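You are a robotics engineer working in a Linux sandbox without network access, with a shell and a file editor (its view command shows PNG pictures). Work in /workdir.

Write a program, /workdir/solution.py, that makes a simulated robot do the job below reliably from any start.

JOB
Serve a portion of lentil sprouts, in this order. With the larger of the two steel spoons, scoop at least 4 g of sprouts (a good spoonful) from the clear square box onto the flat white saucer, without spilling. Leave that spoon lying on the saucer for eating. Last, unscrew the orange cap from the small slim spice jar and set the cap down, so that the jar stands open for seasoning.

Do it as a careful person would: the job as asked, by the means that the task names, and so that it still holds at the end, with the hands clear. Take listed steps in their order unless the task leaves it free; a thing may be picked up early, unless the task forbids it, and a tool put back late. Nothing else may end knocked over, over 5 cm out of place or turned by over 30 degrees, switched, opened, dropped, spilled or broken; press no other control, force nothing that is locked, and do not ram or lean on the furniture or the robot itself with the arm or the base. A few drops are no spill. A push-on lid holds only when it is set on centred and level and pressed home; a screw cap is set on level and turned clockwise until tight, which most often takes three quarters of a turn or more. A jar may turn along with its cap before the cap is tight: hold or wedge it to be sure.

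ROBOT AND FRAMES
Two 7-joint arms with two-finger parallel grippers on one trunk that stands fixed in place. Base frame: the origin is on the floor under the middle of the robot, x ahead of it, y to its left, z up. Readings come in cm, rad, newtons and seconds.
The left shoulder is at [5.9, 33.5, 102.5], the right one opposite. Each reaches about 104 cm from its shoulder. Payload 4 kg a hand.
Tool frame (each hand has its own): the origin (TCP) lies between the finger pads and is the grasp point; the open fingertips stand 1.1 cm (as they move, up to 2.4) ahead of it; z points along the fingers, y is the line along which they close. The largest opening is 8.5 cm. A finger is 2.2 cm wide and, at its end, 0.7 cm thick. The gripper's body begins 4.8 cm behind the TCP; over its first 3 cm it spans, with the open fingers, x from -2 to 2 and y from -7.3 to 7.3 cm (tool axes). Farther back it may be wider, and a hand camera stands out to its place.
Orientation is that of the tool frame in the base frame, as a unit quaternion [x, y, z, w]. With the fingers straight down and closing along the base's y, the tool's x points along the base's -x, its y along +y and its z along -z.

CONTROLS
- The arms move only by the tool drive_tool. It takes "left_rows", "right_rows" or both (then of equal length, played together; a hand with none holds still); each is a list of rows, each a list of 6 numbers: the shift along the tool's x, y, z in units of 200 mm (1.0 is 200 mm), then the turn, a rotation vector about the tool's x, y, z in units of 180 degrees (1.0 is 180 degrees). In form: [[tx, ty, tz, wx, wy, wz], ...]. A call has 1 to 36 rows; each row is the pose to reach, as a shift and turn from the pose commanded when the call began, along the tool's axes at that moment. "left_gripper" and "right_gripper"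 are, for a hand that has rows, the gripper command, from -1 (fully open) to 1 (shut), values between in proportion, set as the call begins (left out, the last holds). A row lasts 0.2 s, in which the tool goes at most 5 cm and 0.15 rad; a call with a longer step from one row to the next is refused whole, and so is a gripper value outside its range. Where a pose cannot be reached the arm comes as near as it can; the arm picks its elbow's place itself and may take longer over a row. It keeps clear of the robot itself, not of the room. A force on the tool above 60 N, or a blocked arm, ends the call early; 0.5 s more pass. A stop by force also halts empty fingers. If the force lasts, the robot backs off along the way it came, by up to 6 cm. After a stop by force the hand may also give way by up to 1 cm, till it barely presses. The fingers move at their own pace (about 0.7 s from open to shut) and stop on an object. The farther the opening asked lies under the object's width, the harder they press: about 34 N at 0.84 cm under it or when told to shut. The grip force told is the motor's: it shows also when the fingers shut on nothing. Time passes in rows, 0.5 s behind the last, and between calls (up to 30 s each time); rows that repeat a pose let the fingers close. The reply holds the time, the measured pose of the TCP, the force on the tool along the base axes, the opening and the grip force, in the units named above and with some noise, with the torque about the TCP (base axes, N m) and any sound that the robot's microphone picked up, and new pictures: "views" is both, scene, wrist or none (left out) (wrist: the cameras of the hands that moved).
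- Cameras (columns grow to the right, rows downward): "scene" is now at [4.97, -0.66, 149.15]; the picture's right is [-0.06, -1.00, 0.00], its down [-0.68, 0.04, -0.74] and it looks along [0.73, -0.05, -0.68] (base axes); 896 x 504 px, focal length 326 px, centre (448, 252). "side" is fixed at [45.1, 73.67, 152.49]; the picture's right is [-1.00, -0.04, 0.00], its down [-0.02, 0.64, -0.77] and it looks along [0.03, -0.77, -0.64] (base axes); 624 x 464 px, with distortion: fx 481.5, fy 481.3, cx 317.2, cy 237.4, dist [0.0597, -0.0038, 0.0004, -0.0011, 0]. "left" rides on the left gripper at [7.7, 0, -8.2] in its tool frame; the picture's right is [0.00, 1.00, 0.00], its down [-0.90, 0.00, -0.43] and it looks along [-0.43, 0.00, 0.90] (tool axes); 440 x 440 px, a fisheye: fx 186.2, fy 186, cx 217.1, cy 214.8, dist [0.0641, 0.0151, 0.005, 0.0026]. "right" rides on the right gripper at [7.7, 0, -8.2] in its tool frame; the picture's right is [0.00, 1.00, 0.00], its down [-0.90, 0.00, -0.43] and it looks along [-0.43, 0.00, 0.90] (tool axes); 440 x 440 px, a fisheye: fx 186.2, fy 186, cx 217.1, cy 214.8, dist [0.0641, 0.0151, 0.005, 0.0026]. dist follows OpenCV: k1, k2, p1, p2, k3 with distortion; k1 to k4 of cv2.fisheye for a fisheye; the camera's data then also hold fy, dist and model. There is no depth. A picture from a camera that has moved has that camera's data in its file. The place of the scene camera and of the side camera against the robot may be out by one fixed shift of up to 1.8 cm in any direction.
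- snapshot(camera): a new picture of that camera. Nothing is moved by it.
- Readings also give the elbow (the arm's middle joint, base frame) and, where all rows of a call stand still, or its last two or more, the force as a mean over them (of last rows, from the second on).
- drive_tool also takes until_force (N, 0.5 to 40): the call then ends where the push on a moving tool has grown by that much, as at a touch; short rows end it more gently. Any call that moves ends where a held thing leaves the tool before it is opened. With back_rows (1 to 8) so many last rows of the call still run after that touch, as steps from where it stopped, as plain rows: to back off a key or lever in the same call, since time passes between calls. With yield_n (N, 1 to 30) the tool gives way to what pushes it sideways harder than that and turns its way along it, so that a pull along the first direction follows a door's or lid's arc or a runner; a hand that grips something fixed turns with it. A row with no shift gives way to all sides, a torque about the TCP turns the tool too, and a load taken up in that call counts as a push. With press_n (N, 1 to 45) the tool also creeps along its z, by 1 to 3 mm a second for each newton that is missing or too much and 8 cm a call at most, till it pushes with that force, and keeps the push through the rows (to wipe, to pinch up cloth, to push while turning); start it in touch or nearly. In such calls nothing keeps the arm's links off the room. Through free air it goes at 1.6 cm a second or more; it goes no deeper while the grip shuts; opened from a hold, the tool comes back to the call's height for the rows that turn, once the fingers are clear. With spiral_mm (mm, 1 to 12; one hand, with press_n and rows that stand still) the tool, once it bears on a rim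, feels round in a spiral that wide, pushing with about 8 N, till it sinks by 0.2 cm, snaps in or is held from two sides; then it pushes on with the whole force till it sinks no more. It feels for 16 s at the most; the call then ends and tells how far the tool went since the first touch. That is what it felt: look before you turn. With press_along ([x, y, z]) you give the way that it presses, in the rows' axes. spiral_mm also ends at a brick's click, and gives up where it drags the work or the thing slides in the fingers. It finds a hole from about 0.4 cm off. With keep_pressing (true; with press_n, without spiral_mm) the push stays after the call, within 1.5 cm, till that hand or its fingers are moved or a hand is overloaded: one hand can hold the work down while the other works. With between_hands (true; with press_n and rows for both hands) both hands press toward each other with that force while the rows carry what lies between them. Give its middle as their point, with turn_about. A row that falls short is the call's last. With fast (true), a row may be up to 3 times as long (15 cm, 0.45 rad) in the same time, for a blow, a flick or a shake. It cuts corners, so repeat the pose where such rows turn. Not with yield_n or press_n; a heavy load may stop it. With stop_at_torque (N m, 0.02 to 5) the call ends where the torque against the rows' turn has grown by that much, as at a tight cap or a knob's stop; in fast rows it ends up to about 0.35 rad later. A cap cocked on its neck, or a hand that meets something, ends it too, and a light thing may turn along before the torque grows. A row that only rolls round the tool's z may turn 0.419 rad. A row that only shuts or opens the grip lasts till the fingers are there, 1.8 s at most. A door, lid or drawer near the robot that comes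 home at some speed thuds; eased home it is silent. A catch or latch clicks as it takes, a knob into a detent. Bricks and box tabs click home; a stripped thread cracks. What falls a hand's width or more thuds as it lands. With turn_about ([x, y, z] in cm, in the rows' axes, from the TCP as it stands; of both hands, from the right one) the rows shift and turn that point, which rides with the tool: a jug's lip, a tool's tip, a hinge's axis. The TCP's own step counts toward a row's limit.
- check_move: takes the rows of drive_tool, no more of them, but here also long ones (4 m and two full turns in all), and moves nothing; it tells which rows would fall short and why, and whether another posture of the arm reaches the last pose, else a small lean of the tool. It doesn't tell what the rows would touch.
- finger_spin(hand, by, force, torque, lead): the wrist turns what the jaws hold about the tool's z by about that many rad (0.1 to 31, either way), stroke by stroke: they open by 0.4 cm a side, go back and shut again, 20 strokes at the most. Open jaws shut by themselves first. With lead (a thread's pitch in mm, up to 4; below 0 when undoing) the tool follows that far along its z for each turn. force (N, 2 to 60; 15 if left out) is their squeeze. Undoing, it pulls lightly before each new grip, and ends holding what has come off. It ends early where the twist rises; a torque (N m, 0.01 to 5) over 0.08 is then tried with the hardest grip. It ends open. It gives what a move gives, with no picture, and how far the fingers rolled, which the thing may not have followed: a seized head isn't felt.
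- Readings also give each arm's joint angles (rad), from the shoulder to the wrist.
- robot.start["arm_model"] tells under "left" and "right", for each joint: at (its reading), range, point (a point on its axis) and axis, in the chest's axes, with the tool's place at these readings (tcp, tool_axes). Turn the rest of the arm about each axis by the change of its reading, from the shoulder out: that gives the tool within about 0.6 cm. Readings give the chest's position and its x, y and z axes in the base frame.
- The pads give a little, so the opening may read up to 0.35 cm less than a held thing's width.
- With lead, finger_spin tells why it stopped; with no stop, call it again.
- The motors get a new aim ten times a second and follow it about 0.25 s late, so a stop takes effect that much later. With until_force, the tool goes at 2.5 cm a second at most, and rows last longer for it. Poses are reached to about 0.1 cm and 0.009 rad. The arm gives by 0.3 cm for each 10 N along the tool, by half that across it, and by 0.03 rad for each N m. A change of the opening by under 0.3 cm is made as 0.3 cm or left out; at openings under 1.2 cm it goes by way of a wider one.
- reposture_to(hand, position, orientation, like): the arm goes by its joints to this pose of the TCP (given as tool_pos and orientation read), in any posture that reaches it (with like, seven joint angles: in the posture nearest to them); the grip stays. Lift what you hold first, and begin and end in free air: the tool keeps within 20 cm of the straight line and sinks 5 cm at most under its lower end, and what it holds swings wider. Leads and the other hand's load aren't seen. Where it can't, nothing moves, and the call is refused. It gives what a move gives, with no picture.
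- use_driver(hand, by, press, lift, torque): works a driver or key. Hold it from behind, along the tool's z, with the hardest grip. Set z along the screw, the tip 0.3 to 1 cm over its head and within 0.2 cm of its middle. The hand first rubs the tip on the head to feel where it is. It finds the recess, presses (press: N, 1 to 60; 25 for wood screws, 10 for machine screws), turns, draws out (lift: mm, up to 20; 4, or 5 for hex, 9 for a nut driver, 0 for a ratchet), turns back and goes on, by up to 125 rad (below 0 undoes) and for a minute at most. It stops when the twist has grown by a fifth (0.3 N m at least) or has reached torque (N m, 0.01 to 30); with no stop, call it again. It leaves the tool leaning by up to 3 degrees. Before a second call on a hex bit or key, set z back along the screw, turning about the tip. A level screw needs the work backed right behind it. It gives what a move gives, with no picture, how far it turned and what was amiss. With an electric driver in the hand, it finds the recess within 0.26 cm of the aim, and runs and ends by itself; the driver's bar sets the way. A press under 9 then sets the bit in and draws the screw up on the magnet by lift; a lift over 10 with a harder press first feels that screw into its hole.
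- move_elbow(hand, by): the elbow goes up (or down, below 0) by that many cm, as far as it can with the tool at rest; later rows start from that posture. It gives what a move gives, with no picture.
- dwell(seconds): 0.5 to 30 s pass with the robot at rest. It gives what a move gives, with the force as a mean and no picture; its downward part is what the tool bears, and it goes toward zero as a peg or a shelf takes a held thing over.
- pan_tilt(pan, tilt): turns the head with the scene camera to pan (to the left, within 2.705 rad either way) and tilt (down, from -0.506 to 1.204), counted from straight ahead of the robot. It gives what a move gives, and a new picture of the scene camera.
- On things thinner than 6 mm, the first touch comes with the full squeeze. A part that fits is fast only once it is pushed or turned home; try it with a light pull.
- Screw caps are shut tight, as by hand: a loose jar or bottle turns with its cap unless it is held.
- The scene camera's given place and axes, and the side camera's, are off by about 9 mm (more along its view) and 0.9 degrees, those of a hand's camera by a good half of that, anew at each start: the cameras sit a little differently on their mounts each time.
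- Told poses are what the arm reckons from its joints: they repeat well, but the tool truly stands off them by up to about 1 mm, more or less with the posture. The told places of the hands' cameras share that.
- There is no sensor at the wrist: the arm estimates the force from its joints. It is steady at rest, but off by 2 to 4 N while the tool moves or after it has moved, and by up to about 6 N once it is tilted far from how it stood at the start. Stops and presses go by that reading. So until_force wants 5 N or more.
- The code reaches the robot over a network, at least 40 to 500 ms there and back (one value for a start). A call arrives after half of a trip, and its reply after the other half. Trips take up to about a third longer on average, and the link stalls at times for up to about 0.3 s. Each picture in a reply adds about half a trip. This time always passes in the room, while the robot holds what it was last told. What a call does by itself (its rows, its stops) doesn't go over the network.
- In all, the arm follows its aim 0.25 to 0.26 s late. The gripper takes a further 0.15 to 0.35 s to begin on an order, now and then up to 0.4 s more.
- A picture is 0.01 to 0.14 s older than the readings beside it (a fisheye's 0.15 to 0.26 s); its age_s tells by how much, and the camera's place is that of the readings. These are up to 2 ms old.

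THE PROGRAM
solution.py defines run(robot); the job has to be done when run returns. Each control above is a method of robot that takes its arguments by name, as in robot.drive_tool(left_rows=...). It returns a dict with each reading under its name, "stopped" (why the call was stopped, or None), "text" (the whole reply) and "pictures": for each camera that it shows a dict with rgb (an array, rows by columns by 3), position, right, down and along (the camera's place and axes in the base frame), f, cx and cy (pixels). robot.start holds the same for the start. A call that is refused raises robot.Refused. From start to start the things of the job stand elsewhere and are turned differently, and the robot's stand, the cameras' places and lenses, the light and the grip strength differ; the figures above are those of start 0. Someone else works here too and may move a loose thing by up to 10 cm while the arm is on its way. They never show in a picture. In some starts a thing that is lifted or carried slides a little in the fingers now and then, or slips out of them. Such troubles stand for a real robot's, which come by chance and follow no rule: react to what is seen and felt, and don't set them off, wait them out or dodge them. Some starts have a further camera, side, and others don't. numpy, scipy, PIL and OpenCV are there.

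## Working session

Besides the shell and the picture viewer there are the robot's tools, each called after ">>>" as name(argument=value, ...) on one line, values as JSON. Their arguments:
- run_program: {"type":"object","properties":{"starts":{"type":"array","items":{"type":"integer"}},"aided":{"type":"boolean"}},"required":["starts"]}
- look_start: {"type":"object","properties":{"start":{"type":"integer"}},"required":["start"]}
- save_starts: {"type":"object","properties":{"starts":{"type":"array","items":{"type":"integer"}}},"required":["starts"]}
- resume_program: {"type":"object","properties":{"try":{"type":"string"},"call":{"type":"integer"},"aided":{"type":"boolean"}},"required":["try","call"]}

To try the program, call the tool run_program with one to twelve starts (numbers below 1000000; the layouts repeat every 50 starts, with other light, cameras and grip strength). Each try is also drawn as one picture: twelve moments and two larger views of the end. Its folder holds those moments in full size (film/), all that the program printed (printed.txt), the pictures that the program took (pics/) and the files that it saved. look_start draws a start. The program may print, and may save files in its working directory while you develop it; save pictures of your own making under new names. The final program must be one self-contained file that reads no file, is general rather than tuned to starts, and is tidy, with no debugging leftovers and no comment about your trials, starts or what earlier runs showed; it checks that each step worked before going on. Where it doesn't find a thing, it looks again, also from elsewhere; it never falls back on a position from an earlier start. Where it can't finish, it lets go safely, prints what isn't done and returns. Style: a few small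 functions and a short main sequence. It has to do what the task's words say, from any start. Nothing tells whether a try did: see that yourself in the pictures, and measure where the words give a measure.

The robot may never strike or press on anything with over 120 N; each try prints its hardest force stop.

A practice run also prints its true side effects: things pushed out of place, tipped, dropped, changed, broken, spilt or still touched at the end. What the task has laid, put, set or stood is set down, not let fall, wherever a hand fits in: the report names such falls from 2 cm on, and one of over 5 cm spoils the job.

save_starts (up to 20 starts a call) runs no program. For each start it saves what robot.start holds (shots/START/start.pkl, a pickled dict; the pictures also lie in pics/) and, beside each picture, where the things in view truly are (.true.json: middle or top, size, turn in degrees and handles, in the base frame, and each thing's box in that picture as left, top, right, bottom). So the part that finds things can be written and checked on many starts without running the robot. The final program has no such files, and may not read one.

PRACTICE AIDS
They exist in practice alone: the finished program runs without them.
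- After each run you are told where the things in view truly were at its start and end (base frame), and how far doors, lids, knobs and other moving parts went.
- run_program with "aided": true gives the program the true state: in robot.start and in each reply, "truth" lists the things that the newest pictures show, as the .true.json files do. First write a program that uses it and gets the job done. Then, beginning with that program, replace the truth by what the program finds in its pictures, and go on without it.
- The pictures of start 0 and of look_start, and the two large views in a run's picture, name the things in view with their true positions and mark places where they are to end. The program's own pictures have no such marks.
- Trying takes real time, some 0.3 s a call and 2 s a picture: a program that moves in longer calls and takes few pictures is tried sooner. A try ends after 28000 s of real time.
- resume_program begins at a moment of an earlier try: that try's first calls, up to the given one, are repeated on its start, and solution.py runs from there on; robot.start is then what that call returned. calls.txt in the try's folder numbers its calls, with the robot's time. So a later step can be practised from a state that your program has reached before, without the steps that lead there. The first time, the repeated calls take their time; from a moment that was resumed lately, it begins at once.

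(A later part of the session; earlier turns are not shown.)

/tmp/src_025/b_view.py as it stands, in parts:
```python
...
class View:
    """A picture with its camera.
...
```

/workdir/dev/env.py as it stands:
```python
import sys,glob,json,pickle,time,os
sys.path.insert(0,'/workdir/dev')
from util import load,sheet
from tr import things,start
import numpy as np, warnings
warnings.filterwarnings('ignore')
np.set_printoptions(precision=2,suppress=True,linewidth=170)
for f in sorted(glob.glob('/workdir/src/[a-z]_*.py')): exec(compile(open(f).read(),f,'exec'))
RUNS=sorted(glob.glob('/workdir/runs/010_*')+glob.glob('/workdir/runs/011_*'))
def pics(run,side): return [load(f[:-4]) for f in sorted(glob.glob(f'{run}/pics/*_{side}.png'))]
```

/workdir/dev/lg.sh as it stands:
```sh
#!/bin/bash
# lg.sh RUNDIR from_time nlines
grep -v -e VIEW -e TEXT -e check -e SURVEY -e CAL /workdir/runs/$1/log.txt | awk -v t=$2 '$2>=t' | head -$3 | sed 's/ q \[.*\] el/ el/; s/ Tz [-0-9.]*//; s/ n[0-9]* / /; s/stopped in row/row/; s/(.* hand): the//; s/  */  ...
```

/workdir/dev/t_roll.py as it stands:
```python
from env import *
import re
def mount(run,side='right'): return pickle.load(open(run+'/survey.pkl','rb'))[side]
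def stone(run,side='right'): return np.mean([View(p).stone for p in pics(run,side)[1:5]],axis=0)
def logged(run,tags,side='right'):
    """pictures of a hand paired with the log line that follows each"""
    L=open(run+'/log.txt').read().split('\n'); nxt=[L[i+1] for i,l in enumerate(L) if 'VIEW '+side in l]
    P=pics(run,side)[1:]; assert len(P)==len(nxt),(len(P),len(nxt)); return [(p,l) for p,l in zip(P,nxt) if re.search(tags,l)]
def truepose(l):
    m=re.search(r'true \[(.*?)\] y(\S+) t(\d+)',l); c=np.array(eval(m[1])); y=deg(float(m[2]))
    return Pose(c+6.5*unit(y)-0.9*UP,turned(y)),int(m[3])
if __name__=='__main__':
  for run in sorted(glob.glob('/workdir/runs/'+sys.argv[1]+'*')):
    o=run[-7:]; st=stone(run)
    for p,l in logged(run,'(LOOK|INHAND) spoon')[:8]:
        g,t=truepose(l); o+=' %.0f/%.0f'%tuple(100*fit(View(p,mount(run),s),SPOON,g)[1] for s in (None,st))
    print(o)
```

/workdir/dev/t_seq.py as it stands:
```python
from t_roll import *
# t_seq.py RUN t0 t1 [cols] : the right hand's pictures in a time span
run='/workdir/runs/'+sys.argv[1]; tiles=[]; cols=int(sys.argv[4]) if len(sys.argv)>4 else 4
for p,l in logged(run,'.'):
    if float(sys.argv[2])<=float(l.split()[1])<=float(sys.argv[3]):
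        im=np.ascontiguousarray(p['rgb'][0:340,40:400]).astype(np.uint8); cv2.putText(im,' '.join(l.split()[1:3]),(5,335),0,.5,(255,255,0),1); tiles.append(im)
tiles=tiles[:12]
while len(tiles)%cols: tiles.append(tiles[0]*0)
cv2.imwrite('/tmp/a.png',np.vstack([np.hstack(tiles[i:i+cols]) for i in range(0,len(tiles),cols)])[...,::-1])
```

>>> run_program(starts=[113,115,117,125,130,134,137,138,103,110,123,128], aided=true)

```text
start 113: the program ran to its end; ended at 221 s after 130 calls; force stops 0; side effects: none; picture: runs/028_start113/film.png
truly, at the start (base frame, cm): spoon middle [50.2, -8.1, 90.9], turned -171.0 degrees; sprout box middle [43.5, 7.3, 93.3], turned 174.0 degrees; saucer middle [47.7, 30.7, 90.9], turned 6.0 degrees; spice jar middle [62.9, 18.0, 95.0], turned -16.0 degrees; lid middle [62.9, 18.0, 99.4], turned -16.0 degrees; tumbler middle [59.6, 45.0, 94.6], turned -90.0 degrees; bottle cap middle [78.4, 24.3, 108.6], turned -70.0 degrees; oil bottle middle [78.4, 24.3, 99.6], turned -70.0 degrees
truly, at the end (base frame, cm): spoon middle [42.4, 30.1, 91.8], turned 27.0 degrees; sprout box middle [43.5, 7.3, 93.3], turned 174.0 degrees; saucer middle [47.7, 30.7, 90.9], turned 6.0 degrees; spice jar middle [63.0, 18.0, 95.0], turned -18.0 degrees; bottle cap middle [78.4, 24.3, 108.6], turned -70.0 degrees; oil bottle middle [78.4, 24.3, 99.6], turned -70.0 degrees; lid middle [63.0, 29.8, 90.9], turned -64.0 degrees; tumbler middle [59.6, 45.0, 94.6], turned -90.0 degrees; teaspoon middle [57.6, 55.0, 90.7], turned 10.0 degrees; fruit dish middle [92.5, 31.3, 93.8], turned -90.0 degrees; box lid middle [90.0, -13.0, 90.5], turned -90.0 degrees; lemon middle [91.3, 34.7, 95.8], turned -10.0 degrees; lemon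 middle [95.5, 29.3, 95.8], turned 50.0 degrees; mill head middle [68.6, 61.0, 102.1], turned to 0.0 degrees (shut 0.0, open 360.0); top counter drawer middle [52.7, 53.0, 77.8], slid to 0.0 (shut 0.0, open 47.5); pepper mill middle [68.6, 61.0, 95.1], turned -90.0 degrees
truly, parts that move: mill head turns from 0 (shut) to 360 (open) degrees: 0 at the start, 0 to 0 on the way, 0 at the end; top counter drawer slides from 0 (shut) to 475 (open) mm: 0 at the start, 0 to 0 on the way, 0 at the end; kitchen scale tare button slides from 0 (shut) to 2 (open) mm: -0 at the start, -0 to -0 on the way, -0 at the end; dial turns from 0 (shut) to 355 (open) degrees: 0 at the start, 0 to 0 on the way, 0 at the end; second counter drawer slides from 0 (shut) to 475 (open) mm: 0 at the start, 0 to 0 on the way, 0 at the end

start 115: the program ran to its end; ended at 312 s after 150 calls; force stops 0; side effects: none; picture: runs/028_start115/film.png
truly, at the start (base frame, cm): spoon middle [58.0, -15.8, 90.9], turned -145.0 degrees; sprout box middle [45.8, 1.9, 93.3], turned -86.0 degrees; saucer middle [44.8, 28.7, 90.9], turned -175.0 degrees; spice jar middle [72.1, 2.0, 95.0], turned 178.0 degrees; kitchen scale tare button middle [58.9, -38.7, 91.9], slid to -0.0 (shut 0.0, open 0.2); kitchen scale middle [67.5, -33.2, 90.9], turned -90.0 degrees; tumbler middle [65.0, 43.1, 94.6], turned -90.0 degrees; bottle cap middle [78.4, 29.3, 108.6], turned -70.0 degrees; lid middle [72.1, 2.0, 99.4], turned 178.0 degrees; oil bottle middle [78.4, 29.3, 99.6], turned -70.0 degrees
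truly, at the end (base frame, cm): spoon middle [39.4, 28.0, 91.8], turned 28.0 degrees; sprout box middle [45.8, 1.9, 93.3], turned -86.0 degrees; saucer middle [44.8, 28.7, 90.9], turned -175.0 degrees; spice jar middle [72.2, 2.0, 95.0], turned 177.0 degrees; box lid middle [90.0, -8.0, 90.5], turned -90.0 degrees; lid middle [56.1, 15.9, 90.9], turned 119.0 degrees; kitchen scale middle [67.5, -33.2, 90.9], turned -90.0 degrees; bottle cap middle [78.4, 29.3, 108.6], turned -70.0 degrees; jar lid middle [95.0, -28.5, 97.4], turned -90.0 degrees; oil bottle middle [78.4, 29.3, 99.6], turned -70.0 degrees; lentil jar middle [95.0, -28.5, 93.9], turned -90.0 degrees; kitchen scale tare button middle [58.9, -38.7, 91.9], slid to -0.0 (shut 0.0, open 0.2); cupboard lamp switch rocker middle [108.4, -8.0, 114.3], turned to -7.0 degrees (shut -7.0, open 7.0); tumbler middle [65.0, 43.1, 94.6], turned -90.0 degrees; teaspoon middle [63.0, 53.1, 90.7], turned 10.0 degrees; dial middle [90.0, -40.0, 94.8], turned to 0.0 degrees (shut 0.0, open 355.0)
truly, parts that move: kitchen scale tare button slides from 0 (shut) to 2 (open) mm: -0 at the start, -0 to -0 on the way, -0 at the end; top counter drawer slides from 0 (shut) to 475 (open) mm: 0 at the start, 0 to 0 on the way, 0 at the end; mill head turns from 0 (shut) to 360 (open) degrees: 0 at the start, 0 to 0 on the way, 0 at the end; kettle switch turns from 0 (shut) to 14 (open) degrees: 0 at the start, 0 to 0 on the way, 0 at the end; dial turns from 0 (shut) to 355 (open) degrees: 0 at the start, 0 to 0 on the way, 0 at the end; kettle lid turns from 0 (shut) to 82 (open) degrees: -0 at the start, -0 to -0 on the way, -0 at the end; cupboard lamp switch rocker turns from -7 (shut) to 7 (open) degrees: -7 at the start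, -7 to -7 on the way, -7 at the end

start 117: the program ran to its end; ended at 214 s after 126 calls; force stops 0; side effects: none; picture: runs/028_start117/film.png
truly, at the start (base frame, cm): spoon middle [63.0, -14.9, 90.9], turned 88.0 degrees; sprout box middle [46.0, 6.2, 93.3], turned -90.0 degrees; saucer middle [42.0, 27.2, 90.9], turned 110.0 degrees; spice jar middle [64.1, 23.5, 95.0], turned -111.0 degrees; lid middle [64.1, 23.5, 99.4], turned -111.0 degrees; bottle cap middle [78.4, 24.3, 108.6], turned -70.0 degrees; tumbler middle [65.0, 48.2, 94.6], turned -90.0 degrees
truly, at the end (base frame, cm): spoon middle [36.6, 26.5, 91.8], turned 29.0 degrees; sprout box middle [46.0, 6.2, 93.3], turned -90.0 degrees; saucer middle [42.0, 27.2, 90.9], turned 110.0 degrees; spice jar middle [64.1, 23.5, 95.0], turned -110.0 degrees; bottle cap middle [78.4, 24.3, 108.6], turned -70.0 degrees; oil bottle middle [78.4, 24.3, 99.6], turned -70.0 degrees; lid middle [60.1, 33.5, 90.9], turned -162.0 degrees; lemon middle [91.3, 34.7, 95.8], turned -10.0 degrees; fruit dish middle [92.5, 31.3, 93.8], turned -90.0 degrees; tumbler middle [65.0, 48.2, 94.6], turned -90.0 degrees; lemon middle [95.5, 29.3, 95.8], turned 50.0 degrees; top counter drawer middle [52.7, 53.0, 77.8], slid to 0.0 (shut 0.0, open 47.5); box lid middle [90.0, -13.0, 90.5], turned -90.0 degrees; teaspoon middle [63.0, 58.2, 90.7], turned 10.0 degrees
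truly, parts that move: top counter drawer slides from 0 (shut) to 475 (open) mm: 0 at the start, 0 to 0 on the way, 0 at the end; kitchen scale tare button slides from 0 (shut) to 2 (open) mm: -0 at the start, -0 to -0 on the way, -0 at the end; mill head turns from 0 (shut) to 360 (open) degrees: 0 at the start, 0 to 0 on the way, 0 at the end; kettle switch turns from 0 (shut) to 14 (open) degrees: 0 at the start, 0 to 0 on the way, 0 at the end; dial turns from 0 (shut) to 355 (open) degrees: 0 at the start, 0 to 0 on the way, 0 at the end; second counter drawer slides from 0 (shut) to 475 (open) mm: 0 at the start, 0 to 0 on the way, 0 at the end

start 125: the program ran to its end; ended at 393 s after 220 calls; force stops 0; side effects: none; picture: runs/028_start125/film.png
truly, at the start (base frame, cm): spoon middle [50.9, -32.8, 90.9], turned 175.0 degrees; sprout box middle [59.1, -1.2, 93.3], turned 175.0 degrees; saucer middle [53.3, 20.7, 90.9], turned 158.0 degrees; spice jar middle [85.2, 11.0, 95.0], turned 68.0 degrees; kitchen scale tare button middle [68.9, -38.7, 91.9], slid to -0.0 (shut 0.0, open 0.2); kitchen scale middle [77.5, -33.2, 90.9], turned -90.0 degrees
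truly, at the end (base frame, cm): spoon middle [48.2, 20.8, 91.8], turned 18.0 degrees; sprout box middle [59.1, -1.2, 93.3], turned 175.0 degrees; saucer middle [53.3, 20.7, 90.9], turned 158.0 degrees; spice jar middle [85.3, 10.8, 95.0], turned 55.0 degrees; bottle cap middle [88.4, 29.3, 108.6], turned -70.0 degrees; box lid middle [100.0, -8.0, 90.5], turned -90.0 degrees; oil bottle middle [88.4, 29.3, 99.6], turned -70.0 degrees; cupboard lamp switch rocker middle [118.4, -8.0, 114.3], turned to -7.0 degrees (shut -7.0, open 7.0); jar lid middle [105.0, -28.5, 97.4], turned -90.0 degrees; lemon middle [105.5, 34.3, 95.8], turned 50.0 degrees; kitchen scale middle [77.5, -33.2, 90.9], turned -90.0 degrees; tumbler middle [75.1, 40.5, 94.6], turned -90.0 degrees; fruit dish middle [102.5, 36.3, 93.8], turned -90.0 degrees; lid middle [65.1, 36.9, 90.9], turned 37.0 degrees; lentil jar middle [105.0, -28.5, 93.9], turned -90.0 degrees; lemon middle [101.3, 39.7, 95.8], turned -10.0 degrees
truly, parts that move: kitchen scale tare button slides from 0 (shut) to 2 (open) mm: -0 at the start, -0 to -0 on the way, -0 at the end; mill head turns from 0 (shut) to 360 (open) degrees: 0 at the start, 0 to 0 on the way, 0 at the end; top counter drawer slides from 0 (shut) to 475 (open) mm: 0 at the start, 0 to 0 on the way, 0 at the end; kettle switch turns from 0 (shut) to 14 (open) degrees: 0 at the start, 0 to 0 on the way, 0 at the end; right bowl cupboard door turns from 0 (shut) to 108 (open) degrees: 0 at the start, 0 to 0 on the way, 0 at the end; cupboard lamp switch rocker turns from -7 (shut) to 7 (open) degrees: -7 at the start, -7 to -7 on the way, -7 at the end; second counter drawer slides from 0 (shut) to 475 (open) mm: 0 at the start, 0 to 0 on the way,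 0 at the end
Trouble: the hand does not get to the spoon

start 130: the program ran to its end; ended at 296 s after 175 calls; force stops 0; side effects: none; picture: runs/028_start130/film.png
truly, at the start (base frame, cm): spoon middle [48.5, -15.8, 90.9], turned -143.0 degrees; sprout box middle [49.2, 4.9, 93.3], turned 91.0 degrees; saucer middle [52.5, 28.2, 90.9], turned -86.0 degrees; spice jar middle [70.4, 22.6, 95.0], turned -168.0 degrees; lid middle [70.4, 22.6, 99.4], turned -168.0 degrees
truly, at the end (base frame, cm): spoon middle [46.7, 27.9, 91.8], turned 24.0 degrees; sprout box middle [49.2, 4.9, 93.3], turned 91.0 degrees; saucer middle [52.5, 28.2, 90.9], turned -86.0 degrees; spice jar middle [70.5, 22.5, 95.0], turned -168.0 degrees; bottle cap middle [88.4, 24.3, 108.6], turned -70.0 degrees; oil bottle middle [88.4, 24.3, 99.6], turned -70.0 degrees; lid middle [66.5, 34.4, 90.9], turned 90.0 degrees; tumbler middle [77.8, 45.0, 94.6], turned -90.0 degrees; lemon middle [101.3, 34.7, 95.8], turned -10.0 degrees; fruit dish middle [102.5, 31.3, 93.8], turned -90.0 degrees; lemon middle [105.5, 29.3, 95.8], turned 50.0 degrees
truly, parts that move: top counter drawer slides from 0 (shut) to 475 (open) mm: 0 at the start, 0 to 0 on the way, 0 at the end; mill head turns from 0 (shut) to 360 (open) degrees: 0 at the start, 0 to 0 on the way, 0 at the end; kitchen scale tare button slides from 0 (shut) to 2 (open) mm: -0 at the start, -0 to -0 on the way, -0 at the end; left bowl cupboard door turns from 0 (shut) to 108 (open) degrees: 0 at the start, 0 to 0 on the way, 0 at the end; second counter drawer slides from 0 (shut) to 475 (open) mm: 0 at the start, 0 to 0 on the way, 0 at the end

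start 134: the program ran to its end; ended at 265 s after 161 calls; force stops 0; side effects: something was spilt; picture: runs/028_start134/film.png
truly, at the start (base frame, cm): spoon middle [57.4, -17.0, 90.9], turned -92.0 degrees; sprout box middle [49.4, 5.6, 93.3], turned -1.0 degrees; saucer middle [50.3, 25.7, 90.9], turned -179.0 degrees; spice jar middle [74.2, 32.6, 95.0], turned 62.0 degrees; tumbler middle [62.9, 40.0, 94.6], turned -90.0 degrees; lid middle [74.2, 32.6, 99.4], turned 62.0 degrees; teaspoon middle [60.9, 50.0, 90.7], turned 10.0 degrees
truly, at the end (base frame, cm): spoon middle [44.5, 25.7, 91.8], turned 29.0 degrees; sprout box middle [49.4, 5.6, 93.3], turned -1.0 degrees; saucer middle [50.3, 25.7, 90.9], turned -179.0 degrees; spice jar middle [74.3, 32.5, 95.0], turned 61.0 degrees; bottle cap middle [83.4, 19.3, 108.6], turned -70.0 degrees; oil bottle middle [83.4, 19.3, 99.6], turned -70.0 degrees; tumbler middle [62.9, 40.0, 94.6], turned -90.0 degrees; lemon middle [96.3, 29.7, 95.8], turned -10.0 degrees; lid middle [46.3, 40.3, 90.9], turned 24.0 degrees; fruit dish middle [97.5, 26.3, 93.8], turned -90.0 degrees; lemon middle [100.5, 24.3, 95.8], turned 50.0 degrees; mill head middle [71.9, 56.0, 102.1], turned to 0.0 degrees (shut 0.0, open 360.0); teaspoon middle [60.9, 50.0, 90.7], turned 10.0 degrees; pepper mill middle [71.9, 56.0, 95.1], turned -90.0 degrees; top counter drawer middle [57.7, 48.0, 77.8], slid to 0.0 (shut 0.0, open 47.5); lid middle [75.0, 69.0, 112.7], turned -80.0 degrees
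truly, parts that move: mill head turns from 0 (shut) to 360 (open) degrees: 0 at the start, 0 to 0 on the way, 0 at the end; kitchen scale tare button slides from 0 (shut) to 2 (open) mm: -0 at the start, -0 to -0 on the way, -0 at the end; top counter drawer slides from 0 (shut) to 475 (open) mm: 0 at the start, 0 to 0 on the way, 0 at the end; second counter drawer slides from 0 (shut) to 475 (open) mm: 0 at the start, 0 to 0 on the way, 0 at the end

start 137: the program ran to its end; ended at 214 s after 131 calls; force stops 0; side effects: none; picture: runs/028_start137/film.png
truly, at the start (base frame, cm): spoon middle [45.0, -26.2, 90.9], turned 113.0 degrees; sprout box middle [50.5, 5.0, 93.3], turned -178.0 degrees; saucer middle [47.0, 24.2, 90.9], turned -1.0 degrees; spice jar middle [77.5, 6.9, 95.0], turned 150.0 degrees; lid middle [77.5, 6.9, 99.4], turned 150.0 degrees; tumbler middle [70.0, 43.1, 94.6], turned -90.0 degrees; bottle cap middle [83.4, 29.3, 108.6], turned -70.0 degrees; oil bottle middle [83.4, 29.3, 99.6], turned -70.0 degrees
truly, at the end (base frame, cm): spoon middle [41.7, 24.1, 91.8], turned 24.0 degrees; sprout box middle [50.5, 5.0, 93.3], turned -178.0 degrees; saucer middle [47.0, 24.2, 90.9], turned -1.0 degrees; spice jar middle [77.6, 6.8, 95.0], turned 147.0 degrees; box lid middle [95.0, -8.0, 90.5], turned -90.0 degrees; bottle cap middle [83.4, 29.3, 108.6], turned -70.0 degrees; lid middle [63.5, 24.8, 90.9], turned 120.0 degrees; oil bottle middle [83.4, 29.3, 99.6], turned -70.0 degrees; kitchen scale middle [72.5, -33.2, 90.9], turned -90.0 degrees; cupboard lamp switch rocker middle [113.4, -8.0, 114.3], turned to -7.0 degrees (shut -7.0, open 7.0); jar lid middle [100.0, -28.5, 97.4], turned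 -90.0 degrees; lentil jar middle [100.0, -28.5, 93.9], turned -90.0 degrees; kitchen scale tare button middle [63.9, -38.7, 91.9], slid to -0.0 (shut 0.0, open 0.2)
truly, parts that move: kitchen scale tare button slides from 0 (shut) to 2 (open) mm: -0 at the start, -0 to -0 on the way, -0 at the end; mill head turns from 0 (shut) to 360 (open) degrees: 0 at the start, 0 to 0 on the way, 0 at the end; top counter drawer slides from 0 (shut) to 475 (open) mm: 0 at the start, 0 to 0 on the way, 0 at the end; kettle switch turns from 0 (shut) to 14 (open) degrees: 0 at the start, 0 to 0 on the way, 0 at the end; dial turns from 0 (shut) to 355 (open) degrees: 0 at the start, 0 to 0 on the way, 0 at the end; right bowl cupboard door turns from 0 (shut) to 108 (open) degrees: 0 at the start, 0 to 0 on the way, 0 at the end; cupboard lamp switch rocker turns from -7 (shut) to 7 (open) degrees: -7 at the start, -7 to -7 on the way, -7 at the end

start 138: the program ran to its end; ended at 230 s after 132 calls; force stops 0; side effects: none; picture: runs/028_start138/film.png
truly, at the start (base frame, cm): spoon middle [45.1, -18.0, 90.9], turned 174.0 degrees; sprout box middle [50.8, -2.0, 93.3], turned 161.0 degrees; saucer middle [44.4, 24.5, 90.9], turned 99.0 degrees; spice jar middle [73.7, 21.4, 95.0], turned 153.0 degrees; lid middle [73.7, 21.4, 99.4], turned 153.0 degrees; tumbler middle [70.0, 37.3, 94.6], turned -90.0 degrees
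truly, at the end (base frame, cm): spoon middle [39.0, 24.1, 91.8], turned 27.0 degrees; sprout box middle [50.8, -2.0, 93.3], turned 161.0 degrees; saucer middle [44.4, 24.5, 90.9], turned 99.0 degrees; spice jar middle [73.7, 21.3, 95.0], turned 154.0 degrees; bottle cap middle [83.4, 24.3, 108.6], turned -70.0 degrees; oil bottle middle [83.4, 24.3, 99.6], turned -70.0 degrees; lid middle [59.7, 29.6, 90.9], turned 115.0 degrees; tumbler middle [70.0, 37.3, 94.6], turned -90.0 degrees; fruit dish middle [97.5, 31.3, 93.8], turned -90.0 degrees; lemon middle [96.3, 34.7, 95.8], turned -10.0 degrees; lemon middle [100.5, 29.3, 95.8], turned 50.0 degrees; teaspoon middle [68.0, 47.3, 90.7], turned 10.0 degrees; box lid middle [95.0, -13.0, 90.5], turned -90.0 degrees; mill head middle [79.0, 53.3, 102.1], turned to 0.0 degrees (shut 0.0, open 360.0); pepper mill middle [79.0, 53.3, 95.1], turned -90.0 degrees
truly, parts that move: kitchen scale tare button slides from 0 (shut) to 2 (open) mm: -0 at the start, -0 to -0 on the way, -0 at the end; mill head turns from 0 (shut) to 360 (open) degrees: 0 at the start, 0 to 0 on the way, 0 at the end; top counter drawer slides from 0 (shut) to 475 (open) mm: 0 at the start, 0 to 0 on the way, 0 at the end; dial turns from 0 (shut) to 355 (open) degrees: 0 at the start, 0 to 0 on the way, 0 at the end; second counter drawer slides from 0 (shut) to 475 (open) mm: 0 at the start, 0 to 0 on the way, 0 at the end

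start 103: the program ran to its end; ended at 260 s after 158 calls; force stops 0; side effects: none; picture: runs/028_start103/film.png
truly, at the start (base frame, cm): spoon middle [45.8, -41.4, 90.9], turned 162.0 degrees; sprout box middle [51.0, -8.9, 93.3], turned -90.0 degrees; saucer middle [47.0, 12.5, 90.9], turned 110.0 degrees; spice jar middle [79.3, -0.9, 95.0], turned 62.0 degrees; tumbler middle [70.0, 33.1, 94.6], turned -90.0 degrees; lid middle [79.3, -0.9, 99.4], turned 62.0 degrees; bottle cap middle [83.4, 24.3, 108.6], turned -70.0 degrees; oil bottle middle [83.4, 24.3, 99.6], turned -70.0 degrees
truly, at the end (base frame, cm): spoon middle [41.5, 12.6, 91.8], turned 19.0 degrees; sprout box middle [51.0, -8.9, 93.3], turned -90.0 degrees; saucer middle [47.0, 12.5, 90.9], turned 110.0 degrees; spice jar middle [79.4, -0.8, 95.0], turned 62.0 degrees; box lid middle [95.0, -13.0, 90.5], turned -90.0 degrees; bottle cap middle [83.4, 24.3, 108.6], turned -70.0 degrees; kitchen scale middle [72.5, -38.2, 90.9], turned -90.0 degrees; oil bottle middle [83.4, 24.3, 99.6], turned -70.0 degrees; cupboard lamp switch rocker middle [113.4, -13.0, 114.3], turned to -7.0 degrees (shut -7.0, open 7.0); lentil jar middle [100.0, -33.5, 93.9], turned -90.0 degrees; lid middle [59.2, 23.0, 90.9], turned 10.0 degrees; kitchen scale tare button middle [63.9, -43.7, 91.9], slid to -0.0 (shut 0.0, open 0.2); dial middle [95.0, -45.0, 94.8], turned to 0.0 degrees (shut 0.0, open 355.0)
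truly, parts that move: kitchen scale tare button slides from 0 (shut) to 2 (open) mm: -0 at the start, -0 to -0 on the way, -0 at the end; mill head turns from 0 (shut) to 360 (open) degrees: 0 at the start, 0 to 0 on the way, 0 at the end; top counter drawer slides from 0 (shut) to 475 (open) mm: 0 at the start, 0 to 0 on the way, 0 at the end; dial turns from 0 (shut) to 355 (open) degrees: 0 at the start, 0 to 0 on the way, 0 at the end; kettle switch turns from 0 (shut) to 14 (open) degrees: 0 at the start, 0 to 0 on the way, 0 at the end; right bowl cupboard door turns from 0 (shut) to 108 (open) degrees: 0 at the start, 0 to 0 on the way, 0 at the end; left bowl cupboard door turns from 0 (shut) to 108 (open) degrees: 0 at the start, 0 to 0 on the way, 0 at the end; cupboard lamp switch rocker turns from -7 (shut) to 7 (open) degrees: -7 at the start, -7 to -7 on the way, -7 at the end

start 110: the program ran to its end; ended at 2465 s after 1106 calls; force stops 0; side effects: none; picture: runs/028_start110/film.png
truly, at the start (base frame, cm): spoon middle [76.8, -22.8, 90.9], turned -102.0 degrees; sprout box middle [50.5, -6.7, 93.3], turned 86.0 degrees; saucer middle [47.5, 19.5, 90.9], turned 136.0 degrees; spice jar middle [78.8, 23.0, 95.0], turned 51.0 degrees; kitchen scale tare button middle [68.9, -48.7, 91.9], slid to -0.0 (shut 0.0, open 0.2)
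truly, at the end (base frame, cm): spoon middle [76.4, -22.7, 90.9], turned -101.0 degrees; sprout box middle [50.5, -6.7, 93.3], turned 86.0 degrees; saucer middle [47.5, 19.5, 90.9], turned 136.0 degrees; spice jar middle [78.8, 23.0, 95.0], turned 51.0 degrees; kitchen scale tare button middle [68.9, -48.7, 91.9], slid to -0.0 (shut 0.0, open 0.2)
truly, parts that move: kitchen scale tare button slides from 0 (shut) to 2 (open) mm: -0 at the start, -0 to -0 on the way, -0 at the end; mill head turns from 0 (shut) to 360 (open) degrees: 0 at the start, 0 to 0 on the way, 0 at the end; top counter drawer slides from 0 (shut) to 475 (open) mm: 0 at the start, 0 to 0 on the way, 0 at the end; dial turns from 0 (shut) to 355 (open) degrees: 0 at the start, 0 to 0 on the way, 0 at the end; cupboard lamp switch rocker turns from -7 (shut) to 7 (open) degrees: -7 at the start, -7 to -7 on the way, -7 at the end
Trouble: the spoon cannot be brought to lie handily
Trouble: the spoon cannot be brought to lie handily
Trouble: the spoon cannot be brought to lie handily
Trouble: the spoon cannot be brought to lie handily
Trouble: the spoon cannot be brought to lie handily
Trouble: the spoon cannot be brought to lie handily
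Trouble: the spoon cannot be brought to lie handily
Trouble: the spoon cannot be brought to lie handily
Trouble: the spoon cannot be brought to lie handily
Trouble: the spoon cannot be brought to lie handily
Trouble: the spoon cannot be brought to lie handily
Trouble: the spoon cannot be brought to lie handily
Not done: the sprouts are not served with the spoon on the saucer, and the jar is shut.

start 123: the program ran to its end; ended at 430 s after 210 calls; force stops 0; side effects: none; picture: runs/028_start123/film.png
truly, at the start (base frame, cm): spoon middle [65.4, -18.0, 90.9], turned 138.0 degrees; sprout box middle [50.0, 3.0, 93.3], turned -90.0 degrees; saucer middle [53.6, 21.6, 90.9], turned 90.0 degrees; spice jar middle [61.0, 34.0, 95.0], turned 127.0 degrees; lid middle [61.0, 34.0, 99.4], turned 127.0 degrees; tumbler middle [69.0, 45.0, 94.6], turned -90.0 degrees; kitchen scale tare button middle [68.9, -43.7, 91.9], slid to -0.0 (shut 0.0, open 0.2); cereal bowl middle [76.0, -58.0, 93.4], turned -90.0 degrees; sponge middle [70.0, -74.5, 91.6]; teaspoon middle [67.0, 55.0, 90.7], turned 10.0 degrees; kitchen scale middle [77.5, -38.2, 90.9], turned -90.0 degrees; top counter drawer middle [62.7, 53.0, 77.8], slid to 0.0 (shut 0.0, open 47.5)
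truly, at the end (base frame, cm): spoon middle [48.5, 22.0, 91.8], turned 20.0 degrees; sprout box middle [50.0, 3.0, 93.3], turned -90.0 degrees; saucer middle [53.6, 21.6, 90.9], turned 90.0 degrees; spice jar middle [61.1, 34.0, 95.0], turned 118.0 degrees; lid middle [49.8, 43.6, 90.9], turned 147.0 degrees; tumbler middle [69.0, 45.0, 94.6], turned -90.0 degrees; teaspoon middle [67.0, 55.0, 90.7], turned 10.0 degrees; bottle cap middle [88.4, 24.3, 108.6], turned -70.0 degrees; oil bottle middle [88.4, 24.3, 99.6], turned -70.0 degrees; mill head middle [78.0, 61.0, 102.1], turned to 0.0 degrees (shut 0.0, open 360.0); top counter drawer middle [62.7, 53.0, 77.8], slid to 0.0 (shut 0.0, open 47.5); pepper mill middle [78.0, 61.0, 95.1], turned -90.0 degrees
truly, parts that move: kitchen scale tare button slides from 0 (shut) to 2 (open) mm: -0 at the start, -0 to -0 on the way, -0 at the end; top counter drawer slides from 0 (shut) to 475 (open) mm: 0 at the start, 0 to 0 on the way, 0 at the end; mill head turns from 0 (shut) to 360 (open) degrees: 0 at the start, 0 to 0 on the way, 0 at the end; dial turns from 0 (shut) to 355 (open) degrees: 0 at the start, 0 to 0 on the way, 0 at the end; second counter drawer slides from 0 (shut) to 475 (open) mm: 0 at the start, 0 to 0 on the way, 0 at the end
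Trouble: the cap is not seen in front of the hand that holds the jar

start 128: the program ran to its end; ended at 316 s after 159 calls; force stops 0; side effects: none; picture: runs/028_start128/film.png
truly, at the start (base frame, cm): spoon middle [65.0, -16.0, 90.9], turned 18.0 degrees; sprout box middle [48.0, 3.0, 93.3], turned -90.0 degrees; saucer middle [53.5, 25.9, 90.9], turned -129.0 degrees; spice jar middle [61.0, 11.0, 95.0], turned 4.0 degrees; lid middle [61.0, 11.0, 99.4], turned 4.0 degrees; tumbler middle [67.0, 45.0, 94.6], turned -90.0 degrees
truly, at the end (base frame, cm): spoon middle [48.3, 25.9, 91.8], turned 26.0 degrees; sprout box middle [47.8, 3.1, 93.3], turned -89.0 degrees; saucer middle [53.5, 26.1, 90.9], turned -125.0 degrees; spice jar middle [61.1, 11.0, 95.0], turned 6.0 degrees; lid middle [69.1, 25.3, 90.9], turned -125.0 degrees; bottle cap middle [88.4, 24.3, 108.6], turned -70.0 degrees; oil bottle middle [88.4, 24.3, 99.6], turned -70.0 degrees; tumbler middle [67.0, 45.0, 94.6], turned -90.0 degrees; teaspoon middle [65.0, 55.0, 90.7], turned 10.0 degrees; box lid middle [100.0, -13.0, 90.5], turned -90.0 degrees
truly, parts that move: mill head turns from 0 (shut) to 360 (open) degrees: 0 at the start, 0 to 0 on the way, 0 at the end; top counter drawer slides from 0 (shut) to 475 (open) mm: 0 at the start, 0 to 0 on the way, 0 at the end; kitchen scale tare button slides from 0 (shut) to 2 (open) mm: -0 at the start, -0 to -0 on the way, -0 at the end; second counter drawer slides from 0 (shut) to 475 (open) mm: 0 at the start, 0 to 0 on the way, 0 at the end
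```

```bash
cd /workdir; for d in runs/028*; do echo -n "${d#*start}: "; grep -E "SEEN|GRAMS|PRE |POST|MOVED" $d/log.txt | awk '/SEEN/{printf "[w%s d%s ez%s] ",$6,$8,$(NF-1)} /GRAMS/{printf "A%s ",$6} /PRE|POST/{printf "%s%s ",$6,$8} /MOVED/{printf "M(%s) ",$4}'; echo; done; echo; dev/lg.sh 028_start110 44 24 150
```

```text
103: [w1.09 d-1 ez0.21]] A11.4 [w1.09 d1 ez0.01]] 92.0]3 91.8]6 A13.8 
110: -0.061.61 -0.071.62 -0.071.62 0.071.58 0.061.58 -0.071.62 -0.071.62 
113: [w1.09 d0 ez0.02]] A11.8 [w1.09 d-2 ez0.29]] 91.8]5 91.8]5 A10.0 
115: [w1.09 d-1 ez0.11]] A11.6 [w1.09 d2 ez-0.08]] 92.1]1 91.8]5 A11.5 0.21.58 
117: [w1.08 d-1 ez0.11]] A13.1 [w1.08 d0 ez0.11]] 91.9]4 91.8]5 A12.1 0.21.58 
123: [w1.05 d1 ez0.34]] A14.3 [w1.05 d5 ez0.07]] 91.9]4 91.8]5 A10.7 0.191.58 
125: [w1.08 d-2 ez0.29]] A12.2 [w1.08 d-3 ez0.38]] 91.8]4 91.8]5 A11.8 
128: [w1.08 d7 ez0.07]] A6.6 [w0.99 d6 ez0.17]] A25.7 [w0.96 d11 ez0.27]] 91.8]5 91.8]6 A14.1 
130: [w1.09 d-1 ez0.01]] A6.1 [w1.09 d2 ez-0.07]] A11.4 [w1.04 d5 ez0.06]] 91.8]6 91.8]5 A16.2 
134: [w1.08 d-2 ez0.09]] A6.9 [w1.04 d8 ez0.05]] A15.4 [w1.01 d16 ez-0.02]] 92.0]5 91.8]4 A9.9 0.21.57 
137: [w1.04 d1 ez0.23]] A9.2 [w1.0 d9 ez0.13]] 91.8]5 91.8]5 A14.4 
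138: [w1.08 d-2 ez0.09]] A9.4 [w1.08 d-1 ez]] 91.8]4 91.8]5 A11.8 0.041.58 

 25 48.1 go r 12 [ 62.98 -18.01 111.07] w 8.51 F [-2. 1. -0.] el 141 
 27 49.2 TROUBLE the hand finds no way to take the spoon
 27 49.2 PLAN drag [-8.57 -0.12 2.65] [ 0.24 0.42 -0.88] -120 [-4.24 4.24 0. ]
 28 74.9 go r 21 [ 77.03 -20.64 101.65] w 0.0 F [-4. 0. 1.] el 129 
 29 74.9 LOOK spoon off 0.0 true [76.8, -22.8, 90.9] y-102.0 t0 err [-0.05 0.1 0. ] 1deg r0.88 
 30 76.8 go r 5 [ 76.99 -20.65 95.16] w 0.0 F [-1. -1. -1.] el 128 
 31 76.8 LOOK spoon off 0.3 true [76.8, -22.8, 90.9] y-102.0 t0 err [-0.03 0.32 0. ] 2deg r0.81 
 32 78.3 go r 3 [ 77.04 -20.42 95.14] w 0.0 F [-2. -1. -0.] el 128 
 33 80.5 go r 8 [ 77.03 -20.36 93.69] w 0.0 F [-1. -1. 2.] el 128 row 8 force on the tool changed by as much as was asked; the commanded pose now lies
 33 80.5 PRESSED
 34 83.0 go r 9 [ 72.84 -16.14 93.69] w 0.0 F [ 0. -2. -1.] el 130 
 35 84.4 go r 4 [ 72.78 -16.15 101.01] w 0.0 F [-3. -1. -2.] el 131 
 35 84.4 PLAN spoon [-6.56 0. 2.58] [-0.25 -0. -0.97] (array([ 66., -24., 90.]), 9)
 36 92.5 go r 36 [ 72.56 -18.18 101.54] w 2.79 F [1. 4. 0.] el 127 
 37 92.5 LOOK spoon off 6.1 true [76.5, -22.8, 90.9] y-101.0 t17 err [-0.07 0.31 0. ] -2deg r1.09 
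 37 92.5 TROUBLE the hand finds no way to take the spoon
 37 92.5 PLAN drag [-8.57 -0.12 2.65] [ 0.24 0.42 -0.88] -120 [-4.24 4.24 0. ]
 38 102.0 go r 36 [ 76.77 -20.49 101.66] w 0.0 F [-1. -0. 0.] el 129 
 39 102.0 LOOK spoon off 0.3 true [76.5, -22.8, 90.9] y-101.0 t17 err [0.06 0.41 0. ] -2deg r0.68 
 40 103.8 go r 5 [ 76.94 -20.35 95.08] w 0.0 F [-2. 0. -0.] el 128 
 41 103.8 LOOK spoon off 0.5 true [76.5, -22.8, 90.9] y-101.0 t17 err [0.05 0.82 0. ] -2deg r0.54 
 42 106.2 go r 3 [ 76.92 -19.98 95.14] w 0.0 F [-2. -3. -2.] el 128 
 43 108.1 go r 8 [ 76.89 -19.96 93.64] w 0.0 F [-2. -0. 2.] el 127 row 7 force on the tool changed by as much as was asked; the commanded pose now lie
 43 108.1 PRESSED
```

```bash
cd /workdir; grep -E "FULL|SEEN|GRAMS|PRE |POST|MOVED|TROUBLE" runs/028_start134/log.txt | cut -c1-150; t=$(grep FULL runs/028_start134/log.txt | head -1 | awk '{print $2}'); t1=$(grep "GRAMS steel" runs/028_start134/log.txt | awk '{print $2}'); cd dev; python3 t_seq.py 028_start134 $t $t1 5
```

```text
 53 104.5 FULL True 11
 58 109.3 SEEN full_spoon w 1.08 dip -2 pitch -8 true [44.2, 23.2, 95.6] y23.0 t7 err [-0.12 -0.19  0.09] 0deg
 62 123.7 GRAMS sprouts area 6.9 [43.7, 27.7, 97.0] 23.0
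 78 145.9 FULL True 7
 83 150.7 SEEN full_spoon w 1.04 dip 8 pitch 2 true [44.1, 23.1, 94.9] y23.0 t5 err [-0.01 -0.1   0.05] 0deg
 87 164.2 GRAMS sprouts area 15.4 [43.4, 27.5, 97.0] 23.0
 93 168.1 SEEN empty_spoon w 1.01 dip 16 pitch 19 true [44.5, 25.3, 95.2] y23.0 t17 err [ 0.1  -0.02 -0.02] 0deg
 96 172.1 PRE [44.7, 25.3, 92.0] 23.0 5
 98 173.7 POST [44.5, 25.7, 91.8] 29.0 4
101 176.7 GRAMS steel area 9.9 [44.5, 25.7, 91.8] 29.0
140 252.3 REPOSTURE left [-2.14  0.2  -1.75  1.57  0.19  1.61  1.29] None
```

View /tmp/a.png

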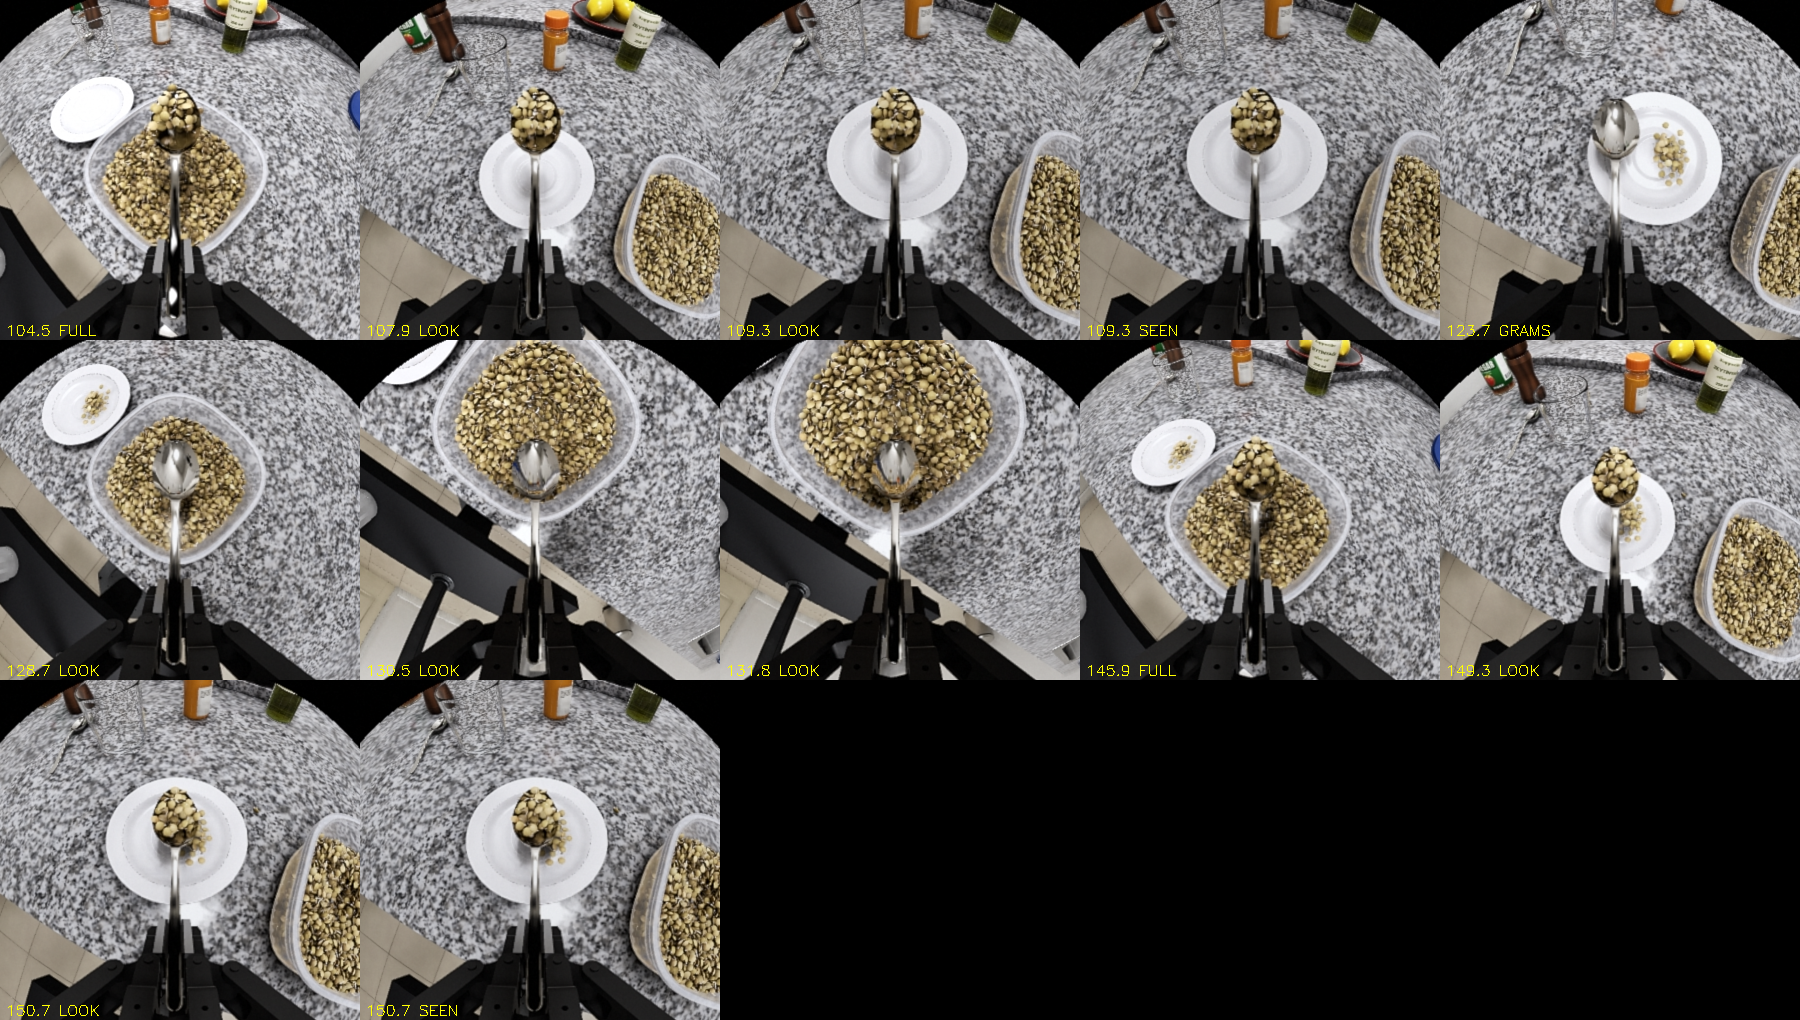

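```bash
cd /workdir/dev; cat > t_stray.py <<'EOF'
from t_roll import *
# t_stray.py RUN t0 t1 : colour-boosted pictures
run='/workdir/runs/'+sys.argv[1]; tiles=[]; st=stone(run)
for p,l in logged(run,sys.argv[4] if len(sys.argv)>4 else '.'):
    if float(sys.argv[2])<=float(l.split()[1])<=float(sys.argv[3]):
        v=View(p,mount(run),st); im=np.ascontiguousarray(p['rgb']).astype(np.uint8).copy(); im[(v.warm>.22)&(v.clear>0)]=(255,0,0); im=cv2.resize(im[30:330,40:420],None,fx=1.3,fy=1.3); cv2.putText(im,' '.join(l.split()[1:3]),(5,380),0,.5,(255,255,0),1); tiles.append(im)
tiles=tiles[:6]
while len(tiles)%3: tiles.append(tiles[0]*0)
cv2.imwrite('/tmp/a.png',np.vstack([np.hstack(tiles[i:i+3]) for i in range(0,len(tiles),3)])[...,::-1])
EOF
python3 t_stray.py 028_start134 100 180 'GRAMS|SEEN|PRE'
```

```text
(no output)
```

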